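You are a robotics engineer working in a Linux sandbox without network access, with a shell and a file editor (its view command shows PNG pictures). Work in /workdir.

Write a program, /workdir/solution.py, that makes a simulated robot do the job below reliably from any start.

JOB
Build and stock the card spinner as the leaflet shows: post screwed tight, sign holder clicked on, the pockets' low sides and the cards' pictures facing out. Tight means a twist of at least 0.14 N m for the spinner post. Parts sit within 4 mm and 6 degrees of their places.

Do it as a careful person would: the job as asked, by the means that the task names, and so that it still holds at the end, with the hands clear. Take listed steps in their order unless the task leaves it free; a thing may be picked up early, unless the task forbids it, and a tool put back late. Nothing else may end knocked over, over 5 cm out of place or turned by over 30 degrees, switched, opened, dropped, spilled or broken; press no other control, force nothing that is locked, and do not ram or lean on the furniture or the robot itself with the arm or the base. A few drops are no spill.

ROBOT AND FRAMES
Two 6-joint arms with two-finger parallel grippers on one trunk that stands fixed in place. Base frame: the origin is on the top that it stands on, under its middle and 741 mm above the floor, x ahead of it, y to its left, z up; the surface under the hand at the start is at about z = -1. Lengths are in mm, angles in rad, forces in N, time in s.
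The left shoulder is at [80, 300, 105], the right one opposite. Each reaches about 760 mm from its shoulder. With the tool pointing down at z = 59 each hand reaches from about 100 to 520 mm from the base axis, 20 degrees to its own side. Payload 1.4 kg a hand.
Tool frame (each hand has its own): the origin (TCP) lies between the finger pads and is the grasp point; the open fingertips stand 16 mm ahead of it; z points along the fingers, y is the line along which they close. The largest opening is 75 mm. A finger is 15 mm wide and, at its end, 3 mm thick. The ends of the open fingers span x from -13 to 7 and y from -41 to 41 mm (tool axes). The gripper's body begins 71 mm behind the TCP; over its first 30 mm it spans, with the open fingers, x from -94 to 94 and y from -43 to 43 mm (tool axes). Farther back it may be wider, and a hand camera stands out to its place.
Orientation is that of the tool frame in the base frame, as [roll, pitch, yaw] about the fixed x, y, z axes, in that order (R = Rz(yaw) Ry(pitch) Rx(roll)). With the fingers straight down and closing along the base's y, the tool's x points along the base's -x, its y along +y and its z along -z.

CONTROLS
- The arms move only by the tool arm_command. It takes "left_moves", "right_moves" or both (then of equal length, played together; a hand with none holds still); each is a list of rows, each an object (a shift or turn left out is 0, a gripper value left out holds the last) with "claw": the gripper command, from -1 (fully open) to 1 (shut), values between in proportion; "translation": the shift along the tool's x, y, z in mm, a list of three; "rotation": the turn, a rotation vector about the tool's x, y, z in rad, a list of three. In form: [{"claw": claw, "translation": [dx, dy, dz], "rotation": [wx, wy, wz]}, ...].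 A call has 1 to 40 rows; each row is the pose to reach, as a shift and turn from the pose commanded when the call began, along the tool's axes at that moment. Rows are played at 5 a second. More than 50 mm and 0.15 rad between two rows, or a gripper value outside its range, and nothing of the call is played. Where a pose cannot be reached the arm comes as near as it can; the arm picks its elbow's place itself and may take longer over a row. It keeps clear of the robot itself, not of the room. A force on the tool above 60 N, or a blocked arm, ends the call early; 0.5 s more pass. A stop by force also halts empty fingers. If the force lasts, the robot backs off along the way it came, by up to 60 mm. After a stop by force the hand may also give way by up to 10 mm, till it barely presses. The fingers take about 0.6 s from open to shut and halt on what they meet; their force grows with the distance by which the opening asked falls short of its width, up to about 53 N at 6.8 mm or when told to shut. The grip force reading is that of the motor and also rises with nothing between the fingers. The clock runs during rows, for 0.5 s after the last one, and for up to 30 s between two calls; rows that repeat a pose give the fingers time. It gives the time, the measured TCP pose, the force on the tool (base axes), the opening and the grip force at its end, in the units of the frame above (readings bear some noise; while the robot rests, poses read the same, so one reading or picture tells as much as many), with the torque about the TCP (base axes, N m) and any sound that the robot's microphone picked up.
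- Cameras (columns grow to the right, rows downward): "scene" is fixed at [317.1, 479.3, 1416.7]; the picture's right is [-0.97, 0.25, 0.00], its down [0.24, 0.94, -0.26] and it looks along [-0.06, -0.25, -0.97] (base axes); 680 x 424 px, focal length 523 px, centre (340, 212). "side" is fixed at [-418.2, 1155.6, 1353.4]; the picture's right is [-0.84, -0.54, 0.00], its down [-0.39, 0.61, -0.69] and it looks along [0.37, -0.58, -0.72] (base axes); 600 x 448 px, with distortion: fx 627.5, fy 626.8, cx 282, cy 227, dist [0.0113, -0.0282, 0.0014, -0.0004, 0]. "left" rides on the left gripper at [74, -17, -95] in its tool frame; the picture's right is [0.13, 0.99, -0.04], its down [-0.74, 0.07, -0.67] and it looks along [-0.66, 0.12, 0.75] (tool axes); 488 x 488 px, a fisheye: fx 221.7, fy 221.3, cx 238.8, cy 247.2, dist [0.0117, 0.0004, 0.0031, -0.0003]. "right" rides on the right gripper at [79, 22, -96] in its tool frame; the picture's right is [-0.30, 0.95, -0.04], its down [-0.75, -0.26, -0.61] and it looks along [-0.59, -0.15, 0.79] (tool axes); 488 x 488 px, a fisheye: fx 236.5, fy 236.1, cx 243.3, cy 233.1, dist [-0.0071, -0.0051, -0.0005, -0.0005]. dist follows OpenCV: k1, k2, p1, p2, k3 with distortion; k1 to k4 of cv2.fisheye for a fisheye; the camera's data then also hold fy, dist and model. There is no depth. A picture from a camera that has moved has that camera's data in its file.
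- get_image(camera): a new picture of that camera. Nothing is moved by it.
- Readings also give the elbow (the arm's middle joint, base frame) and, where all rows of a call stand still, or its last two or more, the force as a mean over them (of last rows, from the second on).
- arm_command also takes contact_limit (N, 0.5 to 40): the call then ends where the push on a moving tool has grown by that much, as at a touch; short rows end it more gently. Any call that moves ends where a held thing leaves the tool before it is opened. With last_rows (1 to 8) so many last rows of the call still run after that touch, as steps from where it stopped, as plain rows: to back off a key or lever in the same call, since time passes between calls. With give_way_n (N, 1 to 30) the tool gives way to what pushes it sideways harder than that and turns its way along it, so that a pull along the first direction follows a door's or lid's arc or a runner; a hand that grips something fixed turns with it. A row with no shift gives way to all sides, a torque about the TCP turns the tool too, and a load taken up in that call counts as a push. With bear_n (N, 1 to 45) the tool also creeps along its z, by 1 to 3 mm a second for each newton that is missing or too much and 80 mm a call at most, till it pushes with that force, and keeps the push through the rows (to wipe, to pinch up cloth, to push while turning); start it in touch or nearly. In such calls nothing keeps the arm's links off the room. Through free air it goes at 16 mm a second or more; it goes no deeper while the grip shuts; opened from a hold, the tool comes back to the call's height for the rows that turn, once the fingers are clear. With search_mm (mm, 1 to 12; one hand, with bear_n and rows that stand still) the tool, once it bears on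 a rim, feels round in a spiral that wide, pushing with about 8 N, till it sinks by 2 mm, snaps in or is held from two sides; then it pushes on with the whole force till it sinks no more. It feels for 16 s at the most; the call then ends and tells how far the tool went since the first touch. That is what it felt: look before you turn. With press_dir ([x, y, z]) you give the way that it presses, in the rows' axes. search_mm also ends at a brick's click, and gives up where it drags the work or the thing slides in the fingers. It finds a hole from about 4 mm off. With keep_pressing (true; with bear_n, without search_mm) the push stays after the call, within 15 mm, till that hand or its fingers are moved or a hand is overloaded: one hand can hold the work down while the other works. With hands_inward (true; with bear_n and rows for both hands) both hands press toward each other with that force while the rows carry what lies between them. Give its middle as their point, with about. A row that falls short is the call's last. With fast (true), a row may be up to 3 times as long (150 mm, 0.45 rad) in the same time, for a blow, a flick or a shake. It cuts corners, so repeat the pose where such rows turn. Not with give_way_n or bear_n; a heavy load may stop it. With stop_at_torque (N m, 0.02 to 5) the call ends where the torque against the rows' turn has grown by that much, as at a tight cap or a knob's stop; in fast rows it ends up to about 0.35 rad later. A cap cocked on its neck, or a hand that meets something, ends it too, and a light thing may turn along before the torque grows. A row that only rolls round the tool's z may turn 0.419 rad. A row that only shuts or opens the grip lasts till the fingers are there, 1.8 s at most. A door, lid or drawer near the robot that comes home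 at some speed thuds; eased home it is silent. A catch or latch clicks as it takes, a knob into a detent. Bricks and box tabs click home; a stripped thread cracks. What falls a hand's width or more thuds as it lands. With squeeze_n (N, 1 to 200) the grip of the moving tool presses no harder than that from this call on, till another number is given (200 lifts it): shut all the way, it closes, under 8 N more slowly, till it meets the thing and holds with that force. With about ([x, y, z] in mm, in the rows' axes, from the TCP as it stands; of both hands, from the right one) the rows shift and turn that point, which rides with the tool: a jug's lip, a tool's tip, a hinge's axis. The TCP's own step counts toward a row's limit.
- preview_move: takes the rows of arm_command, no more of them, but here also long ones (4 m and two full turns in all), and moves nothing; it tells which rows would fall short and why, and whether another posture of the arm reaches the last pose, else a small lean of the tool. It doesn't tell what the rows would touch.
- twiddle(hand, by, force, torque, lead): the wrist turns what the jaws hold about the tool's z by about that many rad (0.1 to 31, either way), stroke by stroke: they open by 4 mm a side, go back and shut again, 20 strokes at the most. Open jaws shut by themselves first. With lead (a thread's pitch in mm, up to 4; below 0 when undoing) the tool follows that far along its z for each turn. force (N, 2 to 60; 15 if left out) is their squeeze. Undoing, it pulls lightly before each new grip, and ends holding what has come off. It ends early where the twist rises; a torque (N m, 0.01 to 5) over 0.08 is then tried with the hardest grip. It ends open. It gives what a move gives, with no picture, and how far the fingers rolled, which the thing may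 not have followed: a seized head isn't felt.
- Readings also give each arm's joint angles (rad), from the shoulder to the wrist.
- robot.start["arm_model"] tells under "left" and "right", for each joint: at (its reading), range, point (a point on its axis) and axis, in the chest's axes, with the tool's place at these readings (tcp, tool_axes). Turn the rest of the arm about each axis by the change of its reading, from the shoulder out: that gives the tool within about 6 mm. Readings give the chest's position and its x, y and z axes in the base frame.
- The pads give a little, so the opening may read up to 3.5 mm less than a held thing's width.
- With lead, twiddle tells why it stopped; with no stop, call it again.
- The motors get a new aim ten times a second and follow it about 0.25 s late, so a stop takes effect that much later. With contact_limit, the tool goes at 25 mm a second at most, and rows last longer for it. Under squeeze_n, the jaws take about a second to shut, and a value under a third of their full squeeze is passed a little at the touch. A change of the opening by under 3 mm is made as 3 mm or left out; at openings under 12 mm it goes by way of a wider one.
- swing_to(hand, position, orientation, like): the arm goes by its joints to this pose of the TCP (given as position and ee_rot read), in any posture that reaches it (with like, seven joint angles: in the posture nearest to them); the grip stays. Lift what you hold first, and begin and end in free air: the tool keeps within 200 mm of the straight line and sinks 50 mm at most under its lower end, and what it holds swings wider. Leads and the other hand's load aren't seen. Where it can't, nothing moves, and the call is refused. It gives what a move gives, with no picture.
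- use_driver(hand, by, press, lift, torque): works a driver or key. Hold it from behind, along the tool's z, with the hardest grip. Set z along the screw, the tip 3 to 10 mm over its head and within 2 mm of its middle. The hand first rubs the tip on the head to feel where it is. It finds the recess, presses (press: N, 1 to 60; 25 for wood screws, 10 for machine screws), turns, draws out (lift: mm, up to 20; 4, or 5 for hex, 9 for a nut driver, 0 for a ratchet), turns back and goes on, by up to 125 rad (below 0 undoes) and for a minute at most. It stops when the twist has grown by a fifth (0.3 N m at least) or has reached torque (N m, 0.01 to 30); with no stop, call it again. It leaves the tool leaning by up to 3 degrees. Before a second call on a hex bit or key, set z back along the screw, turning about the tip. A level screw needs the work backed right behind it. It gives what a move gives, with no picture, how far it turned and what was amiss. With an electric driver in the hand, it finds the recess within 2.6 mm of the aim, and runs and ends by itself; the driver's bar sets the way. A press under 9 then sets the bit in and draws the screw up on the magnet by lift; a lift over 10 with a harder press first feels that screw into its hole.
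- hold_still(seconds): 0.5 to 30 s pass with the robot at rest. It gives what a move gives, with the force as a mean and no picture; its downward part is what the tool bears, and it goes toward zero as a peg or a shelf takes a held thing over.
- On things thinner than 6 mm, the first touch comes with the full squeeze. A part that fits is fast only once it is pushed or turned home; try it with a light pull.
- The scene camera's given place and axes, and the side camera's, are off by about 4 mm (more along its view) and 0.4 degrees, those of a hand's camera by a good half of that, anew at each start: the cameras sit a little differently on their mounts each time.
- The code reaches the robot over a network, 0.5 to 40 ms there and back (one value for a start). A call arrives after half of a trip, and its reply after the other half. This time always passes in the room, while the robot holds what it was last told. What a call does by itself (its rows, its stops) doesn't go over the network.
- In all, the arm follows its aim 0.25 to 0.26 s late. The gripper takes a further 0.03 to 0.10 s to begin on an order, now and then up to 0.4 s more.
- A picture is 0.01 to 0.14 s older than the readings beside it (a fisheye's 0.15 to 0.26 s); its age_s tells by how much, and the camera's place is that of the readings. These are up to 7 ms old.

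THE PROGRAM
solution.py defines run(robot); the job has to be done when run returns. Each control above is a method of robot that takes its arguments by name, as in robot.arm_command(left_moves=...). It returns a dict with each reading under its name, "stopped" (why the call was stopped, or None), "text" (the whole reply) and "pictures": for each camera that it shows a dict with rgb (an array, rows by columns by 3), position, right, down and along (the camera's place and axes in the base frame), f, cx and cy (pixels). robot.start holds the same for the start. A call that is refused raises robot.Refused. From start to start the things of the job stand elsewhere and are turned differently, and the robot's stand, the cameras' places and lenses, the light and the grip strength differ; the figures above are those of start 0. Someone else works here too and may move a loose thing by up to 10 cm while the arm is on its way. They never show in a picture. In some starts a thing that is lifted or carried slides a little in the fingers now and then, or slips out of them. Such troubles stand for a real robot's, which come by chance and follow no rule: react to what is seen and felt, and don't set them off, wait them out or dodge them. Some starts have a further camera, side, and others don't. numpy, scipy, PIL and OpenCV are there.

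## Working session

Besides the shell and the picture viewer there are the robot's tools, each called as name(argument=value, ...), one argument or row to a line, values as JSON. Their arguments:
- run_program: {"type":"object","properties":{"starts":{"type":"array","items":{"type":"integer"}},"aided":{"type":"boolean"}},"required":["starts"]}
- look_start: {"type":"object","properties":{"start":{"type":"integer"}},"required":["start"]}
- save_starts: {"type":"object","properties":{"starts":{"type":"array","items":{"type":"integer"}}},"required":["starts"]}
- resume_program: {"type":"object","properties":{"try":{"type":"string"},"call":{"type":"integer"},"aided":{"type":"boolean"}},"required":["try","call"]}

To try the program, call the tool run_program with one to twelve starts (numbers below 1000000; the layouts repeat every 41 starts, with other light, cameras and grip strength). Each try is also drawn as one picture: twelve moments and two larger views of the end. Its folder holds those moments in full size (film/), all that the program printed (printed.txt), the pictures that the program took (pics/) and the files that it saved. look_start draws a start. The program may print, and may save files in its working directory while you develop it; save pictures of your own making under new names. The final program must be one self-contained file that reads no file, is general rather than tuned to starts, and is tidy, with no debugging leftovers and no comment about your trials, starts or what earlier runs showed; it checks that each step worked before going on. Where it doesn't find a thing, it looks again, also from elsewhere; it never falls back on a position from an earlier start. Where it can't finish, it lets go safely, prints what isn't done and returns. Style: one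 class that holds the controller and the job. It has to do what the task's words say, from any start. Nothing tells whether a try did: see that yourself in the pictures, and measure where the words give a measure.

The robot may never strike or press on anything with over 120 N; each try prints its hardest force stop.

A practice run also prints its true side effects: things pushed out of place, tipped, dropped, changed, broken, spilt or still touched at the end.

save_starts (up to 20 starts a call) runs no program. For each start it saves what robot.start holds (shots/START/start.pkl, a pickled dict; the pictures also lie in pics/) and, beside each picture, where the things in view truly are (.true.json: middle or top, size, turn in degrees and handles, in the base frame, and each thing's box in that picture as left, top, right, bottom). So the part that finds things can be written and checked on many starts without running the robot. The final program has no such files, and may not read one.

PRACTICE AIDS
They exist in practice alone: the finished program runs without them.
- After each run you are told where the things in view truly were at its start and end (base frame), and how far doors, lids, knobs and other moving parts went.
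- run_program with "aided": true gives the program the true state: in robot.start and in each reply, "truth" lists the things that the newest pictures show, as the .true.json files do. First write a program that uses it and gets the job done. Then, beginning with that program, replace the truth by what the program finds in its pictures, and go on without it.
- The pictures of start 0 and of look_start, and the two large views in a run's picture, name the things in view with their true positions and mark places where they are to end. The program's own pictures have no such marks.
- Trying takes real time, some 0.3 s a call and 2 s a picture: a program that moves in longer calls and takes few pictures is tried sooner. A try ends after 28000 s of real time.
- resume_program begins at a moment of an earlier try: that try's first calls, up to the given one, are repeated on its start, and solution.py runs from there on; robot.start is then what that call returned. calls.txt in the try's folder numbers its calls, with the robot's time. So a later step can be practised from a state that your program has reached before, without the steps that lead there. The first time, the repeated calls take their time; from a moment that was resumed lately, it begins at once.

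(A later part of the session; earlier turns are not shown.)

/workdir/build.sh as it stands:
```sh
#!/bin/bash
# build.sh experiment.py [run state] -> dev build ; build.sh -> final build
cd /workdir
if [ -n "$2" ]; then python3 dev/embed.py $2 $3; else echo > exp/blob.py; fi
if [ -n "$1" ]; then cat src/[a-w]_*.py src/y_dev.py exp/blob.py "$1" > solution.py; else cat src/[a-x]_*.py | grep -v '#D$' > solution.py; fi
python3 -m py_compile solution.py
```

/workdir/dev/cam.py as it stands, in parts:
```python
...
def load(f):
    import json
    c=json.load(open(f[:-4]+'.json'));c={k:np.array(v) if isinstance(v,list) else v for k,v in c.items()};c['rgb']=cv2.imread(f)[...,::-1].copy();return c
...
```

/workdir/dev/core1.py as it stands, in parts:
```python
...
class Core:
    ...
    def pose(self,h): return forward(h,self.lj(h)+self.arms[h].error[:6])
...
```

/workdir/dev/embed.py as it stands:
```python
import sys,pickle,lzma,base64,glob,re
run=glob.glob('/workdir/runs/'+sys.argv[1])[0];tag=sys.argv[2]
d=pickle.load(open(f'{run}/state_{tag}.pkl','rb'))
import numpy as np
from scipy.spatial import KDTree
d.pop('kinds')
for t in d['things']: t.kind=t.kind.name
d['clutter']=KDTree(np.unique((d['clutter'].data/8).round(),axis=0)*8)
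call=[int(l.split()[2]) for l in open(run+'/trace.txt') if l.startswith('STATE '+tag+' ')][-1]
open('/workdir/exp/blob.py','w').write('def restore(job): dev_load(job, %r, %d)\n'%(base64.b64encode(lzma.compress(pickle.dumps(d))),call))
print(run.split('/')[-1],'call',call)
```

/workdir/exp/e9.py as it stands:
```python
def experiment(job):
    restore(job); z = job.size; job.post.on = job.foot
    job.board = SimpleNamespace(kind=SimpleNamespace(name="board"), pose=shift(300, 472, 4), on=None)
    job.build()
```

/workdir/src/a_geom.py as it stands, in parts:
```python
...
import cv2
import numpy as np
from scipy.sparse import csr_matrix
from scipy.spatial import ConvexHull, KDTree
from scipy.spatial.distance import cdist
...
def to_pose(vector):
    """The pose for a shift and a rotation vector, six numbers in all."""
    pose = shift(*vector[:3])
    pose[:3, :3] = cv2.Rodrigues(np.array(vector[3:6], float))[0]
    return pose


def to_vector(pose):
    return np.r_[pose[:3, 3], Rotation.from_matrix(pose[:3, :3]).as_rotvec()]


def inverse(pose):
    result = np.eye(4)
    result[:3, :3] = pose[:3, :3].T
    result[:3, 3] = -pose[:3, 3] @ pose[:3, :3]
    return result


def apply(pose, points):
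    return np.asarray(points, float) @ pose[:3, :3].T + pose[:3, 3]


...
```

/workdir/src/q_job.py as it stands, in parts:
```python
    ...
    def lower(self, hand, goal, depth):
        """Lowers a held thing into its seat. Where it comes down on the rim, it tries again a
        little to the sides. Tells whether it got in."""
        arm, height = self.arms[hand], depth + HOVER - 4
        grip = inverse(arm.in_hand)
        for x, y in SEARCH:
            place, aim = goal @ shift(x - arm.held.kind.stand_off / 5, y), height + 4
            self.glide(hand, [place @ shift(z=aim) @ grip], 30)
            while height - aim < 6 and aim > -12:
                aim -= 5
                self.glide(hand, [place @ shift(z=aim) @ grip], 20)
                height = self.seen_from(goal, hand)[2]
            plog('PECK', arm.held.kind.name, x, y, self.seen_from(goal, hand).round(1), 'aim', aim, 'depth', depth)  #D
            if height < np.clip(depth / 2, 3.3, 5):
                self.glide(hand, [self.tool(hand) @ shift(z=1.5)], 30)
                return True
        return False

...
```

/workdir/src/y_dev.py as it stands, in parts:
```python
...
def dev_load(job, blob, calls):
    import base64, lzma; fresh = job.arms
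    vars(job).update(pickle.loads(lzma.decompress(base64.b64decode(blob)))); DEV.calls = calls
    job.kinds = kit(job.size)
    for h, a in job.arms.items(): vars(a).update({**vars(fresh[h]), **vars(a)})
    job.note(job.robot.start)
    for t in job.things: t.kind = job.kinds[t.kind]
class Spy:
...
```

```bash
cd /workdir; dev/tt 025 | sed -n '/^MOVE.*533/,$p' | sed 's/Tz.*//' | awk 'NR<52'; dev/tt 025 "^stack" | tail -3
```

```text
MOVE pocket left 0.62 to turntable pitch 32 -5. 0. 49. call 533 t 772.4
route left 2 -0.87 0.24 0.1 0.84 -0.34 0.64
 534 l follow<travel 25 279.8 -35.2 104.7 lag -1.7 -2.8 0.2 F -3 3 -1 
fit 4 pocket 536 share 0.49 166 d 0.1 -0. -0.1 -0. 0. -0.5 err -1.5 -4.6 -3.5 yaw -1 tilt 0.0/0
 settle 1.6 1.9 -0.5 0.6 -0.4 1.3 bias 1.6 1.9 -0.5
 539 l glide<take_hold 6 281. -53.9 75.7 lag -2.2 -0.9 3.7 F 1 0 0 
 settle -0.4 -1.1 -3.1 -0.6 0.1 1.3 0.2 0.3 0.4 bias 0.7 0.8 -2.7
 543 l move_fingers<take_hold 4 280.7 -55.6 67.8 lag -1.4 -1.3 2.1 F -1 0 0 
 544 l glide<carry_out 7 279.8 -55. 85.4 lag -2.5 -0.9 -5.3 F -1 2 -1 
route left 3 -0.11 0.18 0.11 0.89 -0.36 0.68
 545 l follow<travel 29 429.5 217.8 121.9 lag -0.3 -1.1 3.3 F 3 0 1 
route right 1 0.55 0.84 -0.9 1.03 0.38 0.38
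 546 r follow<travel 20 484.8 50. 147.8 lag -1.2 -2.7 2. F 4 2 2 
stack 548 0.35 0.34 0.37 0.29 0.3 0.26 0.27 472 moved 1.3 1.3 0.1 3.6 err -0.4 -3.6 -4.7 yaw 3 tilt 0.0/0
 anchor left 0.35 376 0.2 -1.1 -1. 
 anchor left 0.41 21 -0. -0.3 0.1
 anchor right 0.5 302 1. 1.2 -0.2
 anchor right 0.61 57 -0. -0.1 0.2
fit 5 pocket 548 550 share 0.47 239 d -0.2 -1. -1.7 0.2 -1.3 -0.1 err 0. -4.5 -3.9 yaw 0 tilt 1.8/2
 settle 1.3 2.4 -0.8 -0.9 0.3 -1.7 1.3 0. 1.8 0.3 -0.7 -0.6 0.4 -0.8 -0.8 -0.5 -0.6 -0.5 bias 1.8 1.2 -2.1
stack 559 0.4 0.39 0.29 0.28 0.29 0.25 0.24 371 moved -0. 1.2 0.1 -2.3 err -0.4 -2.4 -4.7 yaw 1 tilt 0.0/0
 anchor left 0.4 248 1.1 -1.2 -2.2
 anchor left 0.54 24 -0.3 -0.5 0.3
 anchor right 0.6 205 0.7 4.3 -1.5
 anchor right 0.77 52 -0.5 -0.2 0.3
fit 6 pocket 559 561 share 0.48 211 d 2.7 -0.1 -1.2 -0.3 0.8 0.1 err -1.6 -3.1 -3.9 yaw -0 tilt 0.8/1
 settle 0.5 -2.5 0.5 -0.4 -1.1 0.5 0.2 0.3 0.9 bias 2.1 -2.1 -1.2
stack 566 0.33 0.29 0.32 0.22 0.22 0.21 0.21 240 moved -0.6 -0.9 0.3 -0.3 err -1. -3.3 -4.4 yaw 0 tilt 0.0/0
 anchor left 0.47 251 2.4 -4.8 -5.5
 anchor left 0.37 17 -1.4 -2. 0.7
 anchor right 0.4 229 -1.6 6.8 -2.9
 anchor right 0.6 62 -1. -1.2 0.1
fit 7 pocket 566 568 share 0.35 213 d 2.7 -0.8 0. 0.1 0.7 -0.1 err -4.5 -0.6 -5. yaw -0 tilt 1.2/1
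 settle -2. 0.1 -1.1 1.3 0.5 3.4 1.6 0.5 1.9 -0.6 0.8 -2.3 -0.5 0.9 -1. 0.2 0.7 1.3 bias 1.4 0.4 -0.1
 576 l glide<lower 2 434.5 218.3 112. lag -1.1 -0.3 -0.7 F 2 0 0 
 577 l glide<lower 2 434.2 218.1 107.9 lag -1.3 -0.5 0.2 F 0 0 -1 
 578 l glide<lower 2 435.7 218. 104.9 lag 0.1 -0.8 2.1 F 0 0 2 
 579 l glide<lower 2 437.9 217.9 103.9 lag 2.4 -0.7 6.1 F 1 -1 3 
 580 l glide<lower 2 439.6 217.8 103.2 lag 4.2 -0.8 10.2 F 2 -1 5 
PECK pocket 0 0 4.4 -5. 7.3 aim -2.95 depth 11.05
 581 l glide<lower 5 432.2 218.8 106.3 lag -2.4 -1.2 -0.7 F -2 0 0 
 582 l glide<lower 2 434.7 218.9 105. lag 0.1 -0.7 2.9 F 1 0 2 
 583 l glide<lower 2 435.4 219. 103.3 lag 0.9 -0.6 6.1 F 0 -1 3 
PECK pocket 0 1.5 1.7 -0.6 7.3 aim 1.27 depth 11.05
 584 l glide<lower 4 435.8 218.8 107.3 lag -1. 0.4 0.3 F -1 -1 0 
 585 l glide<lower 2 437.1 218.5 104.7 lag 0.3 0.1 2.7 F 2 0 1 
 586 l glide<lower 2 439.4 218.3 103.4 lag 2.8 -0. 6.2 F 1 -1 3 
PECK pocket 0 -1.5 4.2 -4. 7.4 aim 1.3 depth 11.05
 587 l glide<lower 4 435.4 219.3 105.5 lag -1.2 -0.3 -1.6 F 1 0 -1 
 588 l glide<lower 2 437.4 219. 104.4 lag 0.7 -1. 2.2 F 2 0 3 
 589 l glide<lower 2 438.8 218.8 103.3 lag 2.1 -1.2 6. F 1 -1 3 
stack 618 0.31 0.31 0.15 0.13 0.15 0.2 0.11 268 moved 0.1 -5.9 0.3 -6. err 0.1 -9.3 -4.1 yaw -3 tilt 0.0/0
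stack 629 0.27 0.2 0.26 0.11 0.16 0.11 0.1 225 moved 3.4 -8. 0.2 2.1 err 3.5 -17.3 -3.9 yaw -0 tilt 0.0/0
stack 631 0.18 0.17 0.15 0.19 0.12 0.14 0.14 324 moved -2.1 4. 0.1 -13.4 err -2. -5.3 -4. yaw -16 tilt 0.0/0
```

```bash
cd /workdir; python3 - <<'E'
p='src/a_geom.py';s=open(p).read()
a=s.index("def inverse(pose):");b=s.index("def apply(")
s=s[:a]+s[b:]
s=s.replace("import numpy as np\n","import numpy as np\nfrom numpy.linalg import inv as inverse\n")
open(p,'w').write(s)
p='src/y_dev.py';s=open(p).read()
s=s.replace("    for t in job.things: t.kind = job.kinds[t.kind]","    for t in job.things: t.kind = job.kinds[t.kind]; t.pose = to_pose(to_vector(t.pose))")
open(p,'w').write(s)
p='src/q_job.py';s=open(p).read()
s=s.replace("while height - aim < 6 and aim > -12:\n                aim -= 5","while height - aim < 4.5 and aim > -10:\n                aim -= 4")
open(p,'w').write(s)
import pickle,numpy as np
S=pickle.load(open('runs/025_start0/state_pocket5.pkl','rb'));R=S['turntable'].pose[:3,:3];print(R@R.T-np.eye(3))
E
./build.sh exp/e9.py 025_start0 pocket5
```

```text
[[-8.42759196e-04 -2.36051310e-06  1.23576634e-07]
 [-2.36051310e-06 -8.50663540e-04  7.82824100e-08]
 [ 1.23576634e-07  7.82824100e-08  1.07920117e-08]]
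025_start0 call 533
```

resume_program(
  try="025_start0",
  call=533,
  aided=true,
)

```text
start 0: the program ran to its end; ended at 1877 s after 746 calls; force stops 0; side effects: none; picture: runs/026_start0/film.png
truly, at the start (base frame, mm): thrust bearing middle [223.0, 329.0, 13.0], turned -27.0 degrees; spinner turntable middle [300.0, 475.0, 27.0], turned 118.0 degrees; oval sign middle [396.0, 327.0, 40.0], turned 86.0 degrees; card pocket middle [241.0, -55.0, 42.0], turned 90.0 degrees; sleeved greeting middle [245.0, -168.0, 75.0], turned -90.0 degrees; card pocket middle [287.0, -55.0, 42.0], turned 90.0 degrees; sleeved greeting middle [291.0, -168.0, 75.0], turned -90.0 degrees; card pocket middle [334.0, -55.0, 42.0], turned 90.0 degrees; sleeved greeting middle [338.0, -168.0, 75.0], turned -90.0 degrees; card pocket middle [380.0, -55.0, 42.0], turned 89.0 degrees; sleeved greeting middle [384.0, -168.0, 75.0], turned -90.0 degrees; card pocket middle [427.0, -55.0, 42.0], turned 90.0 degrees; sleeved greeting middle [431.0, -168.0, 75.0], turned -90.0 degrees; spinner post middle [331.0, 315.0, 66.0], turned 41.0 degrees; sign holder middle [279.0, 331.0, 22.0], turned 70.0 degrees; spinner foot middle [379.0, 178.0, 42.0], turned -99.0 degrees
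truly, at the end (base frame, mm): spinner turntable middle [387.0, 170.0, 48.0], turned 157.0 degrees; oval sign middle [388.0, 170.0, 225.0], turned 159.0 degrees; card pocket middle [419.0, 242.0, 71.0], turned 157.0 degrees; sleeved greeting middle [465.0, 162.0, 108.0], turned 85.0 degrees; card pocket middle [465.0, 162.0, 71.0], turned 85.0 degrees; sleeved greeting middle [419.0, 244.0, 108.0], turned 156.0 degrees; card pocket middle [329.0, 222.0, 71.0], turned -132.0 degrees; sleeved greeting middle [406.0, 93.0, 108.0], turned 12.0 degrees; card pocket middle [320.0, 130.0, 71.0], turned -59.0 degrees; sleeved greeting middle [321.0, 131.0, 108.0], turned -59.0 degrees; card pocket middle [405.0, 93.0, 71.0], turned 13.0 degrees; sleeved greeting middle [327.0, 224.0, 108.0], turned -132.0 degrees; spinner post middle [387.0, 170.0, 130.0], turned 53.0 degrees; sign holder middle [387.0, 170.0, 195.0], turned 19.0 degrees; tea towel middle [317.0, -440.0, 20.0], its own corners [[330.0, -567.0, 0.0], [369.0, -425.0, 1.0], [284.0, -351.0, 0.0], [228.0, -516.0, 0.0]], 22% lying open; turntable board middle [301.0, 438.0, 11.0], turned -88.0 degrees
```

```bash
cd /workdir; dev/tt 026 "^[A-Z]|Error"
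```

```text
MOVE pocket left 0.62 to turntable pitch 32 -5. 0. 49. call 533 t 772.4
PECK pocket 0 0 0.3 -1.5 -0.5 aim -6.95 depth 11.05
DONE pocket 0.64 -0.6 0. -0.9 0.1 1.2 -0.7 err -0.5 -3.2 -5. yaw 0 tilt 0.0/0
STATE pocket4 573
SPIN left pocket -48 -48.0
STATE pocket3s 588
MOVE pocket left 0.93 to turntable pitch 32 -5. 0. 49. call 588 t 861.7
PECK pocket 0 0 -0.5 -1.5 -0.7 aim -6.95 depth 11.05
DONE pocket 0.64 -0.8 0.1 -0.3 0.7 0.3 -0.1 err -2. -4. -5. yaw 0 tilt 0.0/0
STATE pocket3 629
SPIN left pocket -72 -72.0
STATE pocket2s 644
MOVE pocket left 1.44 to turntable pitch 24 -5. 0. 49. call 644 t 958.4
PECK pocket 0 0 -0.6 0.5 -0.3 aim -6.95 depth 11.05
DONE pocket 0.52 -0.4 0.4 -0.2 1.2 -0.1 -0.3 err -1.1 -3.6 -4.9 yaw 1 tilt 0.0/0
STATE pocket2 693
SPIN left pocket -72 -72.0
STATE pocket1s 713
MOVE pocket left 1.99 to turntable pitch 32 -5. -17. 49. call 713 t 1067.6
PECK pocket 0 0 -0.7 -1.1 -0.8 aim -6.95 depth 11.05
DONE pocket 0.55 -1.3 0.6 -1.3 0.2 0.5 0. err -1.5 -3.2 -4.8 yaw -0 tilt 0.0/0
STATE pocket1 752
MOVE card left 2.36 to pocket pitch 48 0. 0. 102. call 752 t 1132.2
PECK card 0 0 -4.5 4.9 -0.1 aim -8.17 depth 29.83
DONE card 0.37 -1.5 -0.1 2.6 -0.7 0.9 0.7 err -2.7 2.7 -4.6 yaw -3 tilt 3.0/1
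STATE card5 799
MOVE card left 3.2 to pocket pitch 48 0. 0. 102. call 799 t 1202.1
PECK card 0 0 6.3 2.8 -1.6 aim -8.17 depth 29.83
DONE card 0.44 -0.4 0.8 -1.1 -1.2 1.9 -1.2 err -3.8 -0.9 -4.5 yaw -1 tilt 3.0/3
STATE card4 856
SPIN left pocket 84 84.0
STATE card3s 871
MOVE card left 3.01 to pocket pitch 48 0. 0. 102. call 871 t 1316.6
PECK card 0 0 -4.5 2. 0.5 aim -4.17 depth 29.83
DONE card 0.5 -0.2 1.9 1.1 -0.4 1.4 1.2 err -2. -1.1 -3.8 yaw -2 tilt 3.0/1
STATE card3 940
MOVE card right 3.61 to pocket pitch 48 0. 0. 102. call 940 t 1414.7
PECK card 0 0 -2.8 -2.4 1. aim -4.17 depth 29.83
DONE card 0.54 -0.1 -0.3 0.4 0.2 3.4 -0.2 err 1.3 -7.1 -3.8 yaw 0 tilt 3.0/1
STATE card2 1011
SPIN left pocket 72 72.0
STATE card1s 1030
MOVE card right 3.93 to pocket pitch 56 0. -24. 102. call 1030 t 1553.9
PECK card 0 0 3.7 -4.4 29.3 aim 23.83 depth 29.83
PECK card 0 1.5 3. -2.3 29.9 aim 25.3 depth 29.83
PECK card 0 -1.5 2.4 -7.3 29.2 aim 21.9 depth 29.83
PECK card 1.5 0 1.9 -4.3 30.6 aim 25.16 depth 29.83
PECK card -1.5 0 0.6 -4.6 30.3 aim 22.62 depth 29.83
PECK card 1.5 1.5 0.2 -3.5 0.8 aim -5.68 depth 29.83
DONE card 0.46 0.6 -0.2 2. 0.8 0.8 -2.5 err -3.4 -7.9 -4. yaw 3 tilt 3.0/2
STATE card1 1107
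MOVE holder left 0.63 to post pitch 40 0. 0. 19. call 1107 t 1659.3
PECK holder 0 0 0.7 -0.5 4. aim -1.96 depth 8.04
PECK holder 0 1.5 0.6 0.6 -1.4 aim -7.96 depth 8.04
PRESS 3 -0.1 0.83 -1.78 None
TRUE holder 378 173 196.0 19 3 post 379 173 130.0 53 0
PRESS 6 -0.17 0.29 -2.27 None
TRUE holder 378 173 196.0 19 3 post 379 173 130.0 53 0
PRESS 9 -0.95 0.53 -3.24 None
TRUE holder 378 173 195.0 19 3 post 379 173 130.0 53 0
PRESS 12 -1.61 -0.34 -4.13 None
TRUE holder 378 173 195.0 19 3 post 379 173 130.0 53 0
PRESS 15 -2.68 -0.25 -5.56 None
TRUE holder 378 173 195.0 19 2 post 379 173 130.0 53 0
PRESS 18 -2.77 -0.1 -8.94 None
TRUE holder 378 173 195.0 19 2 post 379 173 130.0 53 0
PRESS 21 -3.87 -0.9 -11.25 None
TRUE holder 378 173 195.0 19 2 post 379 173 130.0 53 0
PRESS 24 -4.26 -0.51 -11.68 None
TRUE holder 378 173 195.0 19 1 post 379 173 130.0 53 0
PRESS 27 -4.5 -0.46 -12.03 None
TRUE holder 378 173 195.0 19 1 post 379 173 130.0 53 0
PRESS 30 -4.91 -0.41 -12.55 None
TRUE holder 378 173 195.0 19 1 post 379 173 130.0 53 0
PRESS 33 -5.33 -0.22 -13.02 None
TRUE holder 378 173 195.0 19 1 post 379 173 130.0 53 0
PRESS 36 -5.68 -0.27 -13.35 None
TRUE holder 378 173 195.0 19 1 post 379 173 130.0 53 0
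PRESS 39 0.02 0.82 -2.67 None
TRUE holder 378 173 195.0 19 1 post 379 173 130.0 53 0
PRESS 42 0.72 1.23 -2.79 None
TRUE holder 379 173 195.0 19 0 post 379 173 130.0 53 0
PRESS 45 3.58 1.91 -2.97 None
TRUE holder 382 172 195.0 19 0 post 382 172 130.0 53 0
PRESS 48 8.1 5.79 -2.81 None
TRUE holder 387 170 195.0 19 0 post 387 170 130.0 53 0
DONE holder 0.19 1.8 0.1 0.5 -0.2 0.2 -0. err -10.5 -0.2 -4.4 tilt 0.0/0
STATE holder1 1191
MOVE sign left 0.64 to board pitch -16 0. 0. 46. call 1191 t 1752.8
PECK sign 0 0 1.7 -0.6 1.8 aim -6 depth 0
DONE sign 0.38 -1.7 -0.6 -0.6 0. 1.3 0.1 err 0.3 -4. -4.4 yaw 0 tilt 0.0/1
STATE sign1 1215
MOVE sign left 1.11 to holder pitch 48 0. 0. 46. call 1215 t 1789.8
PECK sign 0 0 -1.6 -0.5 12.2 aim 4.06 depth 14.06
PECK sign 0 1.5 -1.1 -0.5 11.3 aim 4.21 depth 14.06
PECK sign 0 -1.5 -1.3 -1.1 12.4 aim 7.32 depth 14.06
PECK sign 1.5 0 0.4 0.1 -1.5 aim -7.65 depth 14.06
DONE sign 0.44 0.3 -0.9 -2.5 0.9 -0.2 -0. err -1.7 -3.3 -1.7 yaw -0 tilt 0.0/0
STATE sign1 1279
```

```bash
cd /workdir; ls runs/026_start0/film | tail -4; ls runs/026_start0/pics | wc -l; dev/tt 026 | sed -n '/^MOVE holder/,/^PRESS 18/p' | grep -v "^TRUE\|anchor" | tail -27 | cut -c1-200; grep -i -n "sound\|click\|thud\|hear" runs/026_start0/trace.txt | grep -v click_on | cut -c1-250 | head; rm -f dev/v.png; python3 - <<'E'
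import cv2
im=cv2.imread('/workdir/runs/026_start0/film.png');print(im.shape);h=im.shape[0];cv2.imwrite('/workdir/dev/v.png',im[int(h*.55):])
E
```

```text
08_1719s.png
09_1723s.png
10_1735s.png
11_1877s.png
230
stack 1132 0.3 0.27 0.28 0.22 0.21 0.18 0.2 739 moved -0.1 0.2 0.3 0.1 err -2.5 -3.2 -3.4 yaw -1 tilt 0.0/0
fit 62 holder 1132 1134 share 0.44 118 d 0.3 -0.2 -0.2 -0. 0.6 0. err -1.7 -3.6 -6.5 tilt 1.1/1
 1135 l glide<lower 2 373.2 170.7 215. lag 1. -2. -0.7 F 2 -1 1 Tz -0.04 gap 26 52.2 t 1702.2
 1136 l glide<lower 2 373.3 170.7 210.5 lag 1.1 -2.1 -1.2 F 2 0 1 Tz 0 gap 26 53.3 t 1703.2
 1137 l glide<lower 2 373.1 170.6 208.2 lag 0.7 -2.2 0.5 F 0 0 1 Tz 0 gap 26 52.9 t 1704.1
 1138 l glide<lower 2 373.4 170.5 206.7 lag 1.2 -1.9 2.9 F 0 0 0 Tz 0 gap 26 53.3 t 1705.0
 1139 l glide<lower 2 373.2 170.2 206.5 lag 1.5 -1.3 6.6 F 0 -1 4 Tz -0.02 gap 26 53.3 t 1705.9
PECK holder 0 0 0.7 -0.5 4. aim -1.96 depth 8.04
 1140 l glide<lower 4 373.8 171. 209. lag 0.9 -1.3 -0.8 F -1 0 -1 Tz 0.04 gap 26 53.3 t 1707.2
 1141 l glide<lower 2 373.6 171.1 207.5 lag 0.7 -1.3 1.7 F 0 -1 0 Tz 0 gap 26 52.8 t 1708.2
 1142 l glide<lower 2 373.6 171.1 202.4 lag 0.7 -1.3 0.7 F 0 0 0 Tz 0 gap 26 52.8 t 1709.1
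 1143 l glide<lower 2 374. 171. 201.3 lag 0.9 -2.1 3.5 F 0 1 1 Tz 0.02 gap 26 52.7 t 1710.0
 1144 l glide<lower 2 373.9 171. 201.1 lag 0.7 -2.3 7.1 F 0 1 4 Tz 0.02 gap 26 52.8 t 1710.9
PECK holder 0 1.5 0.6 0.6 -1.4 aim -7.96 depth 8.04
 1145 l glide<lower 2 373.8 171.1 201.4 lag 0.2 -1.4 2.2 F -2 1 2 Tz -0.03 gap 26 53.5 t 1711.8
 1146 l click_on<carry_out 2 373.7 171.6 200.7 lag -0. -1. 1.6 F 0 0 4 Tz 0.01 gap 26 52.6 t 1712.7
PRESS 3 -0.1 0.83 -1.78 None
 1148 l click_on<carry_out 2 373.4 171.2 200.2 lag 0.2 0.1 1.2 F 0 -1 6 Tz -0.05 gap 26 52.8 t 1713.7
PRESS 6 -0.17 0.29 -2.27 None
 1150 l click_on<carry_out 2 373. 171.9 199.3 lag -0.7 -0.6 0.2 F 1 0 9 Tz -0.01 gap 26 53.2 t 1714.6
PRESS 9 -0.95 0.53 -3.24 None
 1152 l click_on<carry_out 2 372.1 171.9 198.4 lag -1.1 0.8 -0.6 F -1 1 10 Tz 0.04 gap 26 53 t 1715.5
PRESS 12 -1.61 -0.34 -4.13 None
 1154 l click_on<carry_out 2 371.5 172.7 197. lag -2. 0.8 -2. F 1 0 14 Tz -0.02 gap 26 53.5 t 1716.5 heard: snap
PRESS 15 -2.68 -0.25 -5.56 None
 1156 l click_on<carry_out 2 371.9 172.7 193.6 lag -1.9 0.4 -5.2 F 1 1 17 Tz -0.14 gap 26 53.2 t 1717.4
PRESS 18 -2.77 -0.1 -8.94 None
(1000, 1280, 3)
```

View /workdir/dev/v.png

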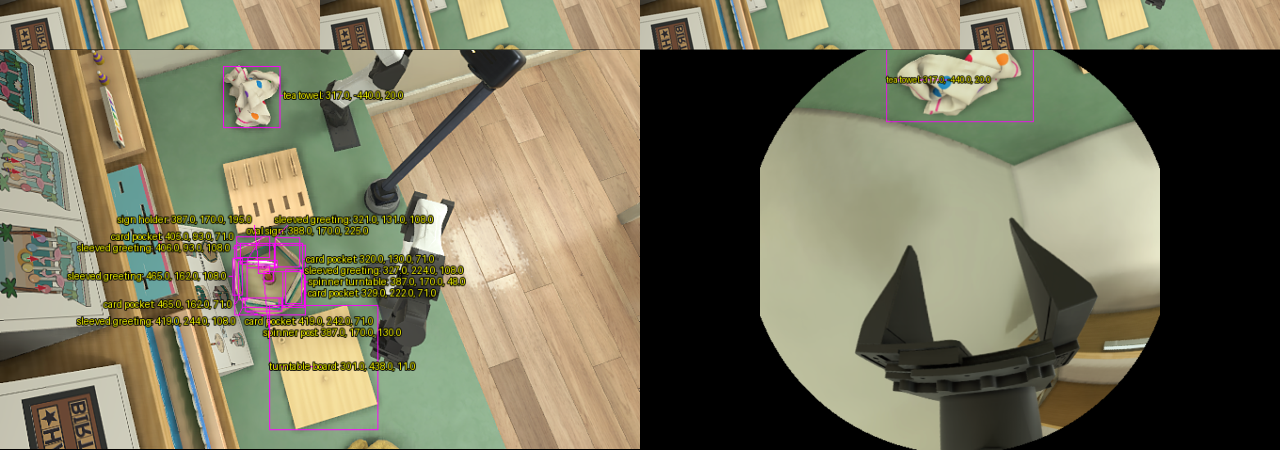

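```bash
cd /workdir; dev/tt 026 "stopped|reach|heard" 330 | cut -c1-30,100-330 | head -4;  dev/tt 026 | sed -n '/^MOVE card.*call 752/,/^STATE card4/p' | grep -v "^ [0-9]\|^route" | cut -c1-150
```

```text
 1154 l click_on<carry_out 2 35 heard: snap
 1170 l click_on<carry_out 2 34 stops so far: 1 stopped in row 2 left hand: the arm was blocked; the commanded pose is now the measured one
 1173 l click_on<carry_out 15 9.2 stops so far: 2 stopped in row 15 left hand: the arm was blocked; the commanded pose is now the measured one
 1176 l click_on<carry_out 16 733.9 stops so far: 3 stopped in row 16 left hand: the arm was blocked; the commanded pose is now the measured one
MOVE card left 2.36 to pocket pitch 48 0. 0. 102. call 752 t 1132.2
fit 20 card 755 share 0.59 138 d -0.1 -0.3 -0.2 0. -0.4 -0.9 err -2.7 -4.2 -2.4 yaw -1 tilt 4.8/4
 settle 0.5 1.8 -0.2 0.3 -0.1 2.2 bias 0.5 1.8 -0.2
 settle -1.2 -2.4 -1.7 0.3 0.2 -1.5 bias -0.7 -0.5 -1.9
stack 766 0.5 0.41 0.45 0.33 0.36 0.29 0.3 595 moved 1. 0.1 -0. -0.2 err -0.3 -3.6 -4.7 yaw -0 tilt 0.0/0
 anchor left 0.51 595 -0.1 0. 0.2
 anchor left 0.43 164 -0.2 0.3 -0.2
 anchor right 0.52 852 -1.1 0.1 -0.8
 anchor right 0.57 342 -0.1 0.2 0. 
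fit 21 pocket 766 768 share 0.53 313 d -0.3 0. -0. -0. -0. 0.6 err -1.5 -3.6 -4.9 yaw 0 tilt 0.0/0
fit 22 card 766 768 share 0.59 172 d 0.5 0.2 -1. 0.1 0.1 0.1 err -0.6 -3.1 -3.5 yaw -0 tilt 2.7/2
 settle -0.2 -0.7 -0.7 -0.2 -0.6 0.3 0.6 0.2 1.2 -0.5 0.5 -0.9 0.5 0.3 -0.5 bias -0.2 -0.7 -0.3
stack 775 0.49 0.5 0.42 0.27 0.35 0.26 0.31 670 moved -0. 0.4 0.1 0. err -0.3 -3.3 -4.5 yaw -0 tilt 0.0/0
 anchor left 0.5 669 0. -0. -0.1
 anchor left 0.5 209 0. 0.1 -0.4
 anchor right 0.53 793 -0.9 0.6 -1. 
 anchor right 0.54 299 0.1 0.3 -0.1
fit 23 pocket 775 777 share 0.49 300 d 0.1 0.1 -0. -0. -0. -0.3 err -1.5 -3.4 -4.7 yaw 0 tilt 0.0/0
fit 24 card 775 777 share 0.72 181 d 0.8 -0.1 0.2 -0.1 -0.2 0.2 err -0.5 -2.8 -3.8 yaw -1 tilt 2.9/2
PECK card 0 0 -4.5 4.9 -0.1 aim -8.17 depth 29.83
fit 25 card 795 797 share 0.37 161 d -1.5 -0.1 2.6 -0.7 0.9 0.7 err -1.7 2.5 -2. yaw -2 tilt 2.3/1
DONE card 0.37 -1.5 -0.1 2.6 -0.7 0.9 0.7 err -2.7 2.7 -4.6 yaw -3 tilt 3.0/1
STATE card5 799
MOVE card left 3.2 to pocket pitch 48 0. 0. 102. call 799 t 1202.1
fit 26 card 802 share 0.57 138 d -0.4 -0.3 -0.2 0. -0.1 -0.4 err -3.2 -3.5 -2.4 yaw -1 tilt 4.8/4
 settle 0.2 1.5 -0.6 0.8 0.2 2.1 bias 0.2 1.5 -0.6
 settle -1.2 -1.7 -2.8 0.3 0.1 0.7 bias -1. -0.2 -3.5
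stack 813 0.44 0.29 0.45 0.2 0.35 0.2 0.31 411 moved -0.7 0.4 -0.2 7.7 err -1. -3.9 -4.7 yaw 3 tilt 0.0/0
 anchor left 0.45 411 -0.2 -0.1 0.6
 anchor left 0.51 152 0.1 -0. 0. 
 anchor right 0.35 726 0.3 -1.3 1.3
 anchor right 0.37 369 0.4 0. 0.3
fit 27 pocket 813 815 share 0.36 291 d -0. -0. 0. -0. 0. 0.1 err 4.4 -2.4 -4.9 yaw 4 tilt 0.0/0
fit 28 card 813 815 share 0.6 202 d -0.4 0.4 -0.7 0. -0.1 0.1 err 0.3 -3.4 -3.4 yaw -1 tilt 3.1/3
 settle 0.3 1. -1.1 -0.3 1.4 -1.1 -0. 0.6 1.2 1.1 -0.4 1.9 -0.8 -0.1 -0.8 -0.7 -0.3 -0.1 bias -0.2 1.9 -0.3
stack 824 0.5 0.49 0.35 0.28 0.34 0.17 0.27 362 moved 1. 0.2 0.1 -4. err 0. -3.7 -4.6 yaw -1 tilt 0.0/0
 anchor left 0.5 362 0. 0. -0.1
 anchor left 0.54 230 0.1 -0. 0.6
 anchor right 0.52 616 1.5 0.8 -0.4
 anchor right 0.5 302 -0.1 0.2 0.2
fit 29 pocket 824 826 share 0.59 320 d -0. 0.4 0. -0. 0. 0.1 err 0.5 -3.8 -4.8 yaw -0 tilt 0.0/0
fit 30 card 824 826 share 0.63 179 d 0.3 0. 1.7 0.1 0.3 0.1 err 0.6 -4. -5.3 yaw -1 tilt 2.8/3
 settle -0.6 -3.1 1.7 -0.5 -0.1 -2.9 -0.1 0.4 -1.7 0.4 0. 1.2 bias -1.2 -1. -1.8
stack 832 0.5 0.5 0.38 0.19 0.34 0.18 0.28 371 moved 0.2 -0.2 0.2 -0.2 err 0.2 -3.9 -4.4 yaw -1 tilt 0.0/0
 anchor left 0.51 371 0.1 0.1 -0.1
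 anchor left 0.55 230 0.1 0. 0.6
 anchor right 0.56 642 1.6 1. -0.4
 anchor right 0.57 327 -0. 0.2 0.1
fit 31 pocket 832 834 share 0.59 332 d -0. 0.3 0. -0. 0. 0.2 err 0.8 -4. -4.6 yaw -0 tilt 0.0/0
fit 32 card 832 834 share 0.67 203 d 0.1 -0.1 0.6 -0.1 0.2 0. err 1. -3.7 -5.2 yaw -0 tilt 2.8/3
PECK card 0 0 6.3 2.8 -1.6 aim -8.17 depth 29.83
fit 33 card 852 854 share 0.44 206 d -0.4 0.8 -1.1 -1.2 1.9 -1.2 err -1.3 -1.9 -5.6 yaw -3 tilt 1.6/3
DONE card 0.44 -0.4 0.8 -1.1 -1.2 1.9 -1.2 err -3.8 -0.9 -4.5 yaw -1 tilt 3.0/3
STATE card4 856
```

```bash
cd /workdir && ls && wc -l src/*.py && cat build.sh && ls exp dev && cat src/n_ctrl.py
```

```text
__pycache__
build.sh
dev
exp
pics
runs
shots
solution.py
src
start0
  281 src/a_geom.py
  186 src/b_shape.py
  206 src/c_fit.py
   96 src/d_parts.py
  200 src/n_ctrl.py
  265 src/o_plan.py
  142 src/p_hand.py
  139 src/q_job.py
  111 src/r_steps.py
   63 src/y_dev.py
 1689 total
#!/bin/bash
# build.sh experiment.py [run state] -> dev build ; build.sh -> final build
cd /workdir
if [ -n "$2" ]; then python3 dev/embed.py $2 $3; else echo > exp/blob.py; fi
if [ -n "$1" ]; then cat src/[a-w]_*.py src/y_dev.py exp/blob.py "$1" > solution.py; else cat src/[a-x]_*.py | grep -v '#D$' > solution.py; fi
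python3 -m py_compile solution.py
dev:
a.txt
an.py
an2.py
an3.py
b.txt
ba.py
ba0.pkl
ba17.pkl
ba2.py
ba3.py
ba4.pkl
ba4.py
ba5.py
base0.py
base1.py
bestC0.pkl
bestC17.pkl
bestC4.pkl
cam.py
carve.py
core1.py
design.py
dims.py
embed.py
feet.pkl
kin.py
kin0.py
lib.py
m0.png
m1.png
m10.pkl
m19.pkl
m26.pkl
mask.png
mont.py
o0.txt
o1.txt
sfm.py
t.py
t1.py
t10.py
t11.py
t12.py
t13.py
t2.py
t3.py
t4.py
t5.py
t6.py
t7.py
t8.py
t9.py
tab.py
tcal.py
top0.png
top1.png
truth.py
tt
v.png
v006.pkl
v1.png
vox.npy
world.py

exp:
blob.py
e1.py
e2.py
e3.py
e4.py
e5.py
e6.py
e7.py
e8.py
e9.py


# ---------------------------------------------------------------------------- the robot and its job

OPEN, HOVER = 75.0, 6.0
SEARCH = 1.5 * np.array([(0, 0), (0, 1), (0, -1), (1, 0), (-1, 0), (1, 1), (-1, -1), (1, -1), (-1, 1), (0, 2), (0, -2)])
TIGHT = 0.24    # N m: well above the twist that is asked, for the reading is rough
REST = np.array([0.0, -0.35, 0.1, 1.3, 0.0, 0.0])
PARKED = np.array([0.0, -0.55, -0.05, 1.4, 0.0, 0.0])
FIRST = operator.itemgetter(0)
OTHER = {"left": "right", "right": "left"}
MIRROR = {"left": np.ones(6), "right": np.array([-1.0, 1, 1, 1, -1, -1])}
# High postures of the left arm, between the arms' roots, from which it overlooks the top.
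OVERLOOKS = np.array([(-0.6, -0.1, 0.2, 1.4, 0.6, 1.2), (-0.7, 0.1, -0.4, 1.3, -0.2, 1.5),
                      (-0.4, -0.3, 0.4, 0.8, -0.3, 0.6), (0.0, -0.4, 0.3, 1.4, -0.6, -0.6),
                      (0.0, -0.5, 0.2, 1.4, -0.5, -1.1), (-0.4, -0.2, 0.1, 1.3, -0.4, -1.1),
                      (-0.5, 0.2, -0.6, 1.4, -0.2, -1.1), (-0.3, -0.1, 0.1, 1.4, 0.8, -1.5),
                      (-0.4, -0.2, 0.2, 1.4, 0.7, -0.9), REST])


class SpinnerJob:
    """Drives the arms, keeps track of the parts, and builds the spinner."""

    def __init__(self, robot):
        self.robot = robot
        self.arms = {hand: SimpleNamespace(error=arm_error(hand, np.zeros(15)), swing=None, held=None,
                                           bias=np.zeros(3), space=[None])
                     for hand in HANDS}
        self.size, self.floor, self.things = 0.94, -5.0, []
        self.kinds, self.rng = kit(self.size), np.random.default_rng(0)
        self.note(robot.start)
        for arm in self.arms.values():
            arm.aim, arm.sent, arm.press = arm.joints, arm.read, 0.0

    # ------------------------------------------------------------------------ moving

    def note(self, reply):
        """Takes over a reply's readings."""
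        self.reply = reply
        for hand, arm in self.arms.items():
            arm.read = shift(*reply[hand + "_position"])
            arm.read[:3, :3] = Rotation.from_euler("xyz", reply[hand + "_ee_rot"]).as_matrix()
            arm.joints, arm.gap = solve(hand, arm.read), reply[hand + "_finger_gap"]
            swing = arm.joints[0]
            arm.swing = np.clip(swing if arm.swing is None else arm.swing,
                                swing - FIRST_JOINT_PLAY, swing + FIRST_JOINT_PLAY)

    def sag(self, hand, joints):
        held = self.arms[hand].held
        return sag(hand, joints, held.kind.mass if held else 0.0)

    def bent(self, hand):
        """The joint angles with the play and sag that the motors do not see."""
        arm = self.arms[hand]
        return np.r_[arm.swing, arm.joints[1:]] + self.sag(hand, arm.joints)

    def tool(self, hand):
        """Where the tool truly is."""
        return true_pose(hand, self.bent(hand), self.arms[hand].error)

    def motors(self, hand, tool):
        """The motor angles at which the tool truly has a pose."""
        error = self.arms[hand].error
        joints = solve(hand, inverse(error.root) @ tool)
        return joints if np.isnan(joints[0]) else joints - error.joints - self.sag(hand, joints)

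    def play(self, hand, aims, gap=None, press=None, **options):
        """Commands a series of motor angles; tells whether the arm followed to the end.

        The soft joints are aimed so far beyond them that they bear what is held, or press down."""
        arm, steps = self.arms[hand], []
        if press is None:
            press = -9.81 * arm.held.kind.mass if arm.held else 0.0
        sent, force = arm.sent, arm.press
        for aim in aims + aims[-1:] * int(abs(press - force) / 3 + 1 - len(aims)):
            force += np.clip(press - force, -3, 3)
            beyond = torques(hand, aim, -force * UP, apply(forward(hand, aim), PAD * UP)) / STIFFNESS
            way = difference(forward(hand, np.clip(aim + beyond, JOINT_LOW, JOINT_HIGH)), sent)
            count = int(max(norm(way[:3]) / 49, norm(way[3:]) / 0.147)) + 1
            for _ in range(count):
                sent = nudged(sent, way / count)
                steps.append((aim, sent, force))
        claw = {} if gap is None else {"claw": float(1 - 2 * gap / OPEN)}
        for first in range(0, len(steps), 40):
            vectors = [to_vector(inverse(arm.sent) @ step[1]).tolist() for step in steps[first:first + 40]]
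            rows = [{"translation": vector[:3], "rotation": vector[3:], **claw} for vector in vectors]
            self.note(self.robot.arm_command(**{hand + "_moves": rows}, **options))
            arm.aim, arm.sent, arm.press = steps[first + len(rows) - 1]
            dev_call(self, hand, len(rows))  #D
            if self.reply["stopped"] or "out of reach" in self.reply["text"]:
                self.aim_afresh(hand)
                return False
        return True

    def aim_afresh(self, hand):
        """Makes the present pose the commanded one, from which later rows count."""
        arm = self.arms[hand]
        arm.aim = np.clip(arm.joints, JOINT_LOW, JOINT_HIGH)
        arm.sent, arm.press = forward(hand, arm.aim), 0.0
        angles = Rotation.from_matrix(arm.sent[:3, :3]).as_euler("xyz")
        self.note(self.robot.swing_to(hand=hand, position=arm.sent[:3, 3].tolist(),
                                      orientation=angles.tolist()))
        dev_call(self, hand, 0)  #D

    def follow(self, hand, postures, pace=1.0, **options):
        """Moves by the joints through postures, easing in and out."""
        aims, start = [], self.arms[hand].aim
        for goal in postures:
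            poses = [forward(hand, joints) for joints in np.linspace(start, goal, 9)]
            steps = np.array([difference(*pair) for pair in zip(poses, poses[1:])])
            rows = 8 * max(norm(steps[:, :3]).max() / 45, norm(steps[:, 3:]).max() / 0.135) / pace
            aims += [start + (goal - start) * part for part in eased(rows)]
            start = goal
        return self.play(hand, aims, **options)

    def glide(self, hand, tools, speed=50.0, **options):
        """Moves the tool along straight lines through poses."""
        arm, aims = self.arms[hand], []
        start = forward(hand, arm.aim)
        for tool in tools:
            joints = self.motors(hand, shift(*arm.bias) @ tool)
            if joint_room(joints) < -0.1:
                raise RuntimeError("a pose is out of reach")
            way = difference(forward(hand, joints), start)
            rows = max(5 * norm(way[:3]) / speed, norm(way[3:]) / 0.1)
            aims += [solve(hand, nudged(start, way * part)) for part in eased(rows)]
            start = nudged(start, way)
        return self.play(hand, aims, **options)

    def settle(self, hand, tool, point, tolerance=0.5, stroke=4.0):
        """Brings a point of the tool's frame to its place. Each try comes from above, so that the
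        joints' friction leaves the same miss, and the next one allows for it."""
        arm = self.arms[hand]
        for attempt in range(7):
            miss = apply(tool, point) - apply(self.tool(hand), point)
            if attempt: DEV.miss.append(miss.round(1))  #D
            if attempt:
                if norm(miss * [1, 1, 0.4]) < tolerance:
                    break
                arm.bias = np.clip(arm.bias + miss * (1.0 if attempt == 1 else 0.7), -8, 8)
            self.glide(hand, [shift(z=stroke) @ tool, tool], 30)
        plog('   settle', *DEV.miss, 'bias', self.arms[hand].bias.round(1)); DEV.miss = []  #D

    def move_fingers(self, hand, gap, squeeze=200):
        self.play(hand, [self.arms[hand].aim] * 4, gap, press=0, squeeze_n=squeeze)

    # ------------------------------------------------------------------------ looking

    def look(self, hand):
        """A view through a hand's camera, once the arm has come to rest."""
        before = self.tool(hand)  #D
        self.note(self.robot.hold_still(seconds=0.5))
        DEV.log.append(('look', hand, self.arms[hand].aim.copy(), self.arms[hand].joints.copy(), {k: v for k, v in self.reply.items() if k not in ('pictures', 'truth')}, difference(self.tool(hand), before)))  #D
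        picture = self.robot.get_image(camera=hand)["pictures"][hand]
        view = SimpleNamespace(hand=hand, rgb=np.array(picture["rgb"]), lens=lens_of(picture),
                               mount=inverse(self.arms[hand].read) @ camera_pose(picture),
                               joints=self.bent(hand),
                               stance={each: (self.bent(each), self.arms[each].gap) for each in HANDS})
        dev_view(self, view)  #D
        return self.situate(prepare(view))

    def situate(self, view):
        """Works out where a view was taken from, and where the arms were."""
        arm = self.arms[view.hand]
        arm.mount = nudged(view.mount, arm.error.mount)
        view.pose = true_pose(view.hand, view.joints, arm.error) @ arm.mount
        pads = itertools.product((-20, -15, -10), view.stance[view.hand][1] * np.array([-0.5, 0.5]),
                                 (-25, -30, -35, -40))
        view.finger_pixels = project(view.lens, apply(inverse(arm.mount), list(pads)))
        view.robot = []
        for hand, (joints, gap) in view.stance.items():
            error = self.arms[hand].error
            view.robot += arm_bodies(hand, joints + error.joints, gap, error.root)
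        return view

    def calibrate(self, views):
        """Finds the arms' errors from views, and the places of the room that these show."""
        matches = match_views(views)
        errors = calibrate(views, matches)
        for hand in HANDS:
            self.arms[hand].error = errors[hand]
            plog(hand, errors[hand].joints / DEG, errors[hand].root[:3, 3], errors[hand].mount[:3], len(matches[0]))  #D
        for view in views:
            self.situate(view)
        return point_cloud(views, matches)

    def overlook(self):
        """Raises both hands and takes views of the whole top."""
        for hand, arm in self.arms.items():
            raised = solve(hand, nudged(arm.read, np.r_[0, 0, 45, -0.14 * chain(hand, arm.joints)[1][1]]))
            self.follow(hand, [np.minimum(raised, JOINT_HIGH), np.r_[arm.joints[0], REST[1:]]], gap=OPEN)
        for hand in HANDS:
            self.follow(hand, [REST])
            self.aim_afresh(hand)
        views = []
        for hand in HANDS:
            for posture in OVERLOOKS:
                self.follow(hand, [posture * MIRROR[hand]])
                views.append(self.look(hand))
        return views
```

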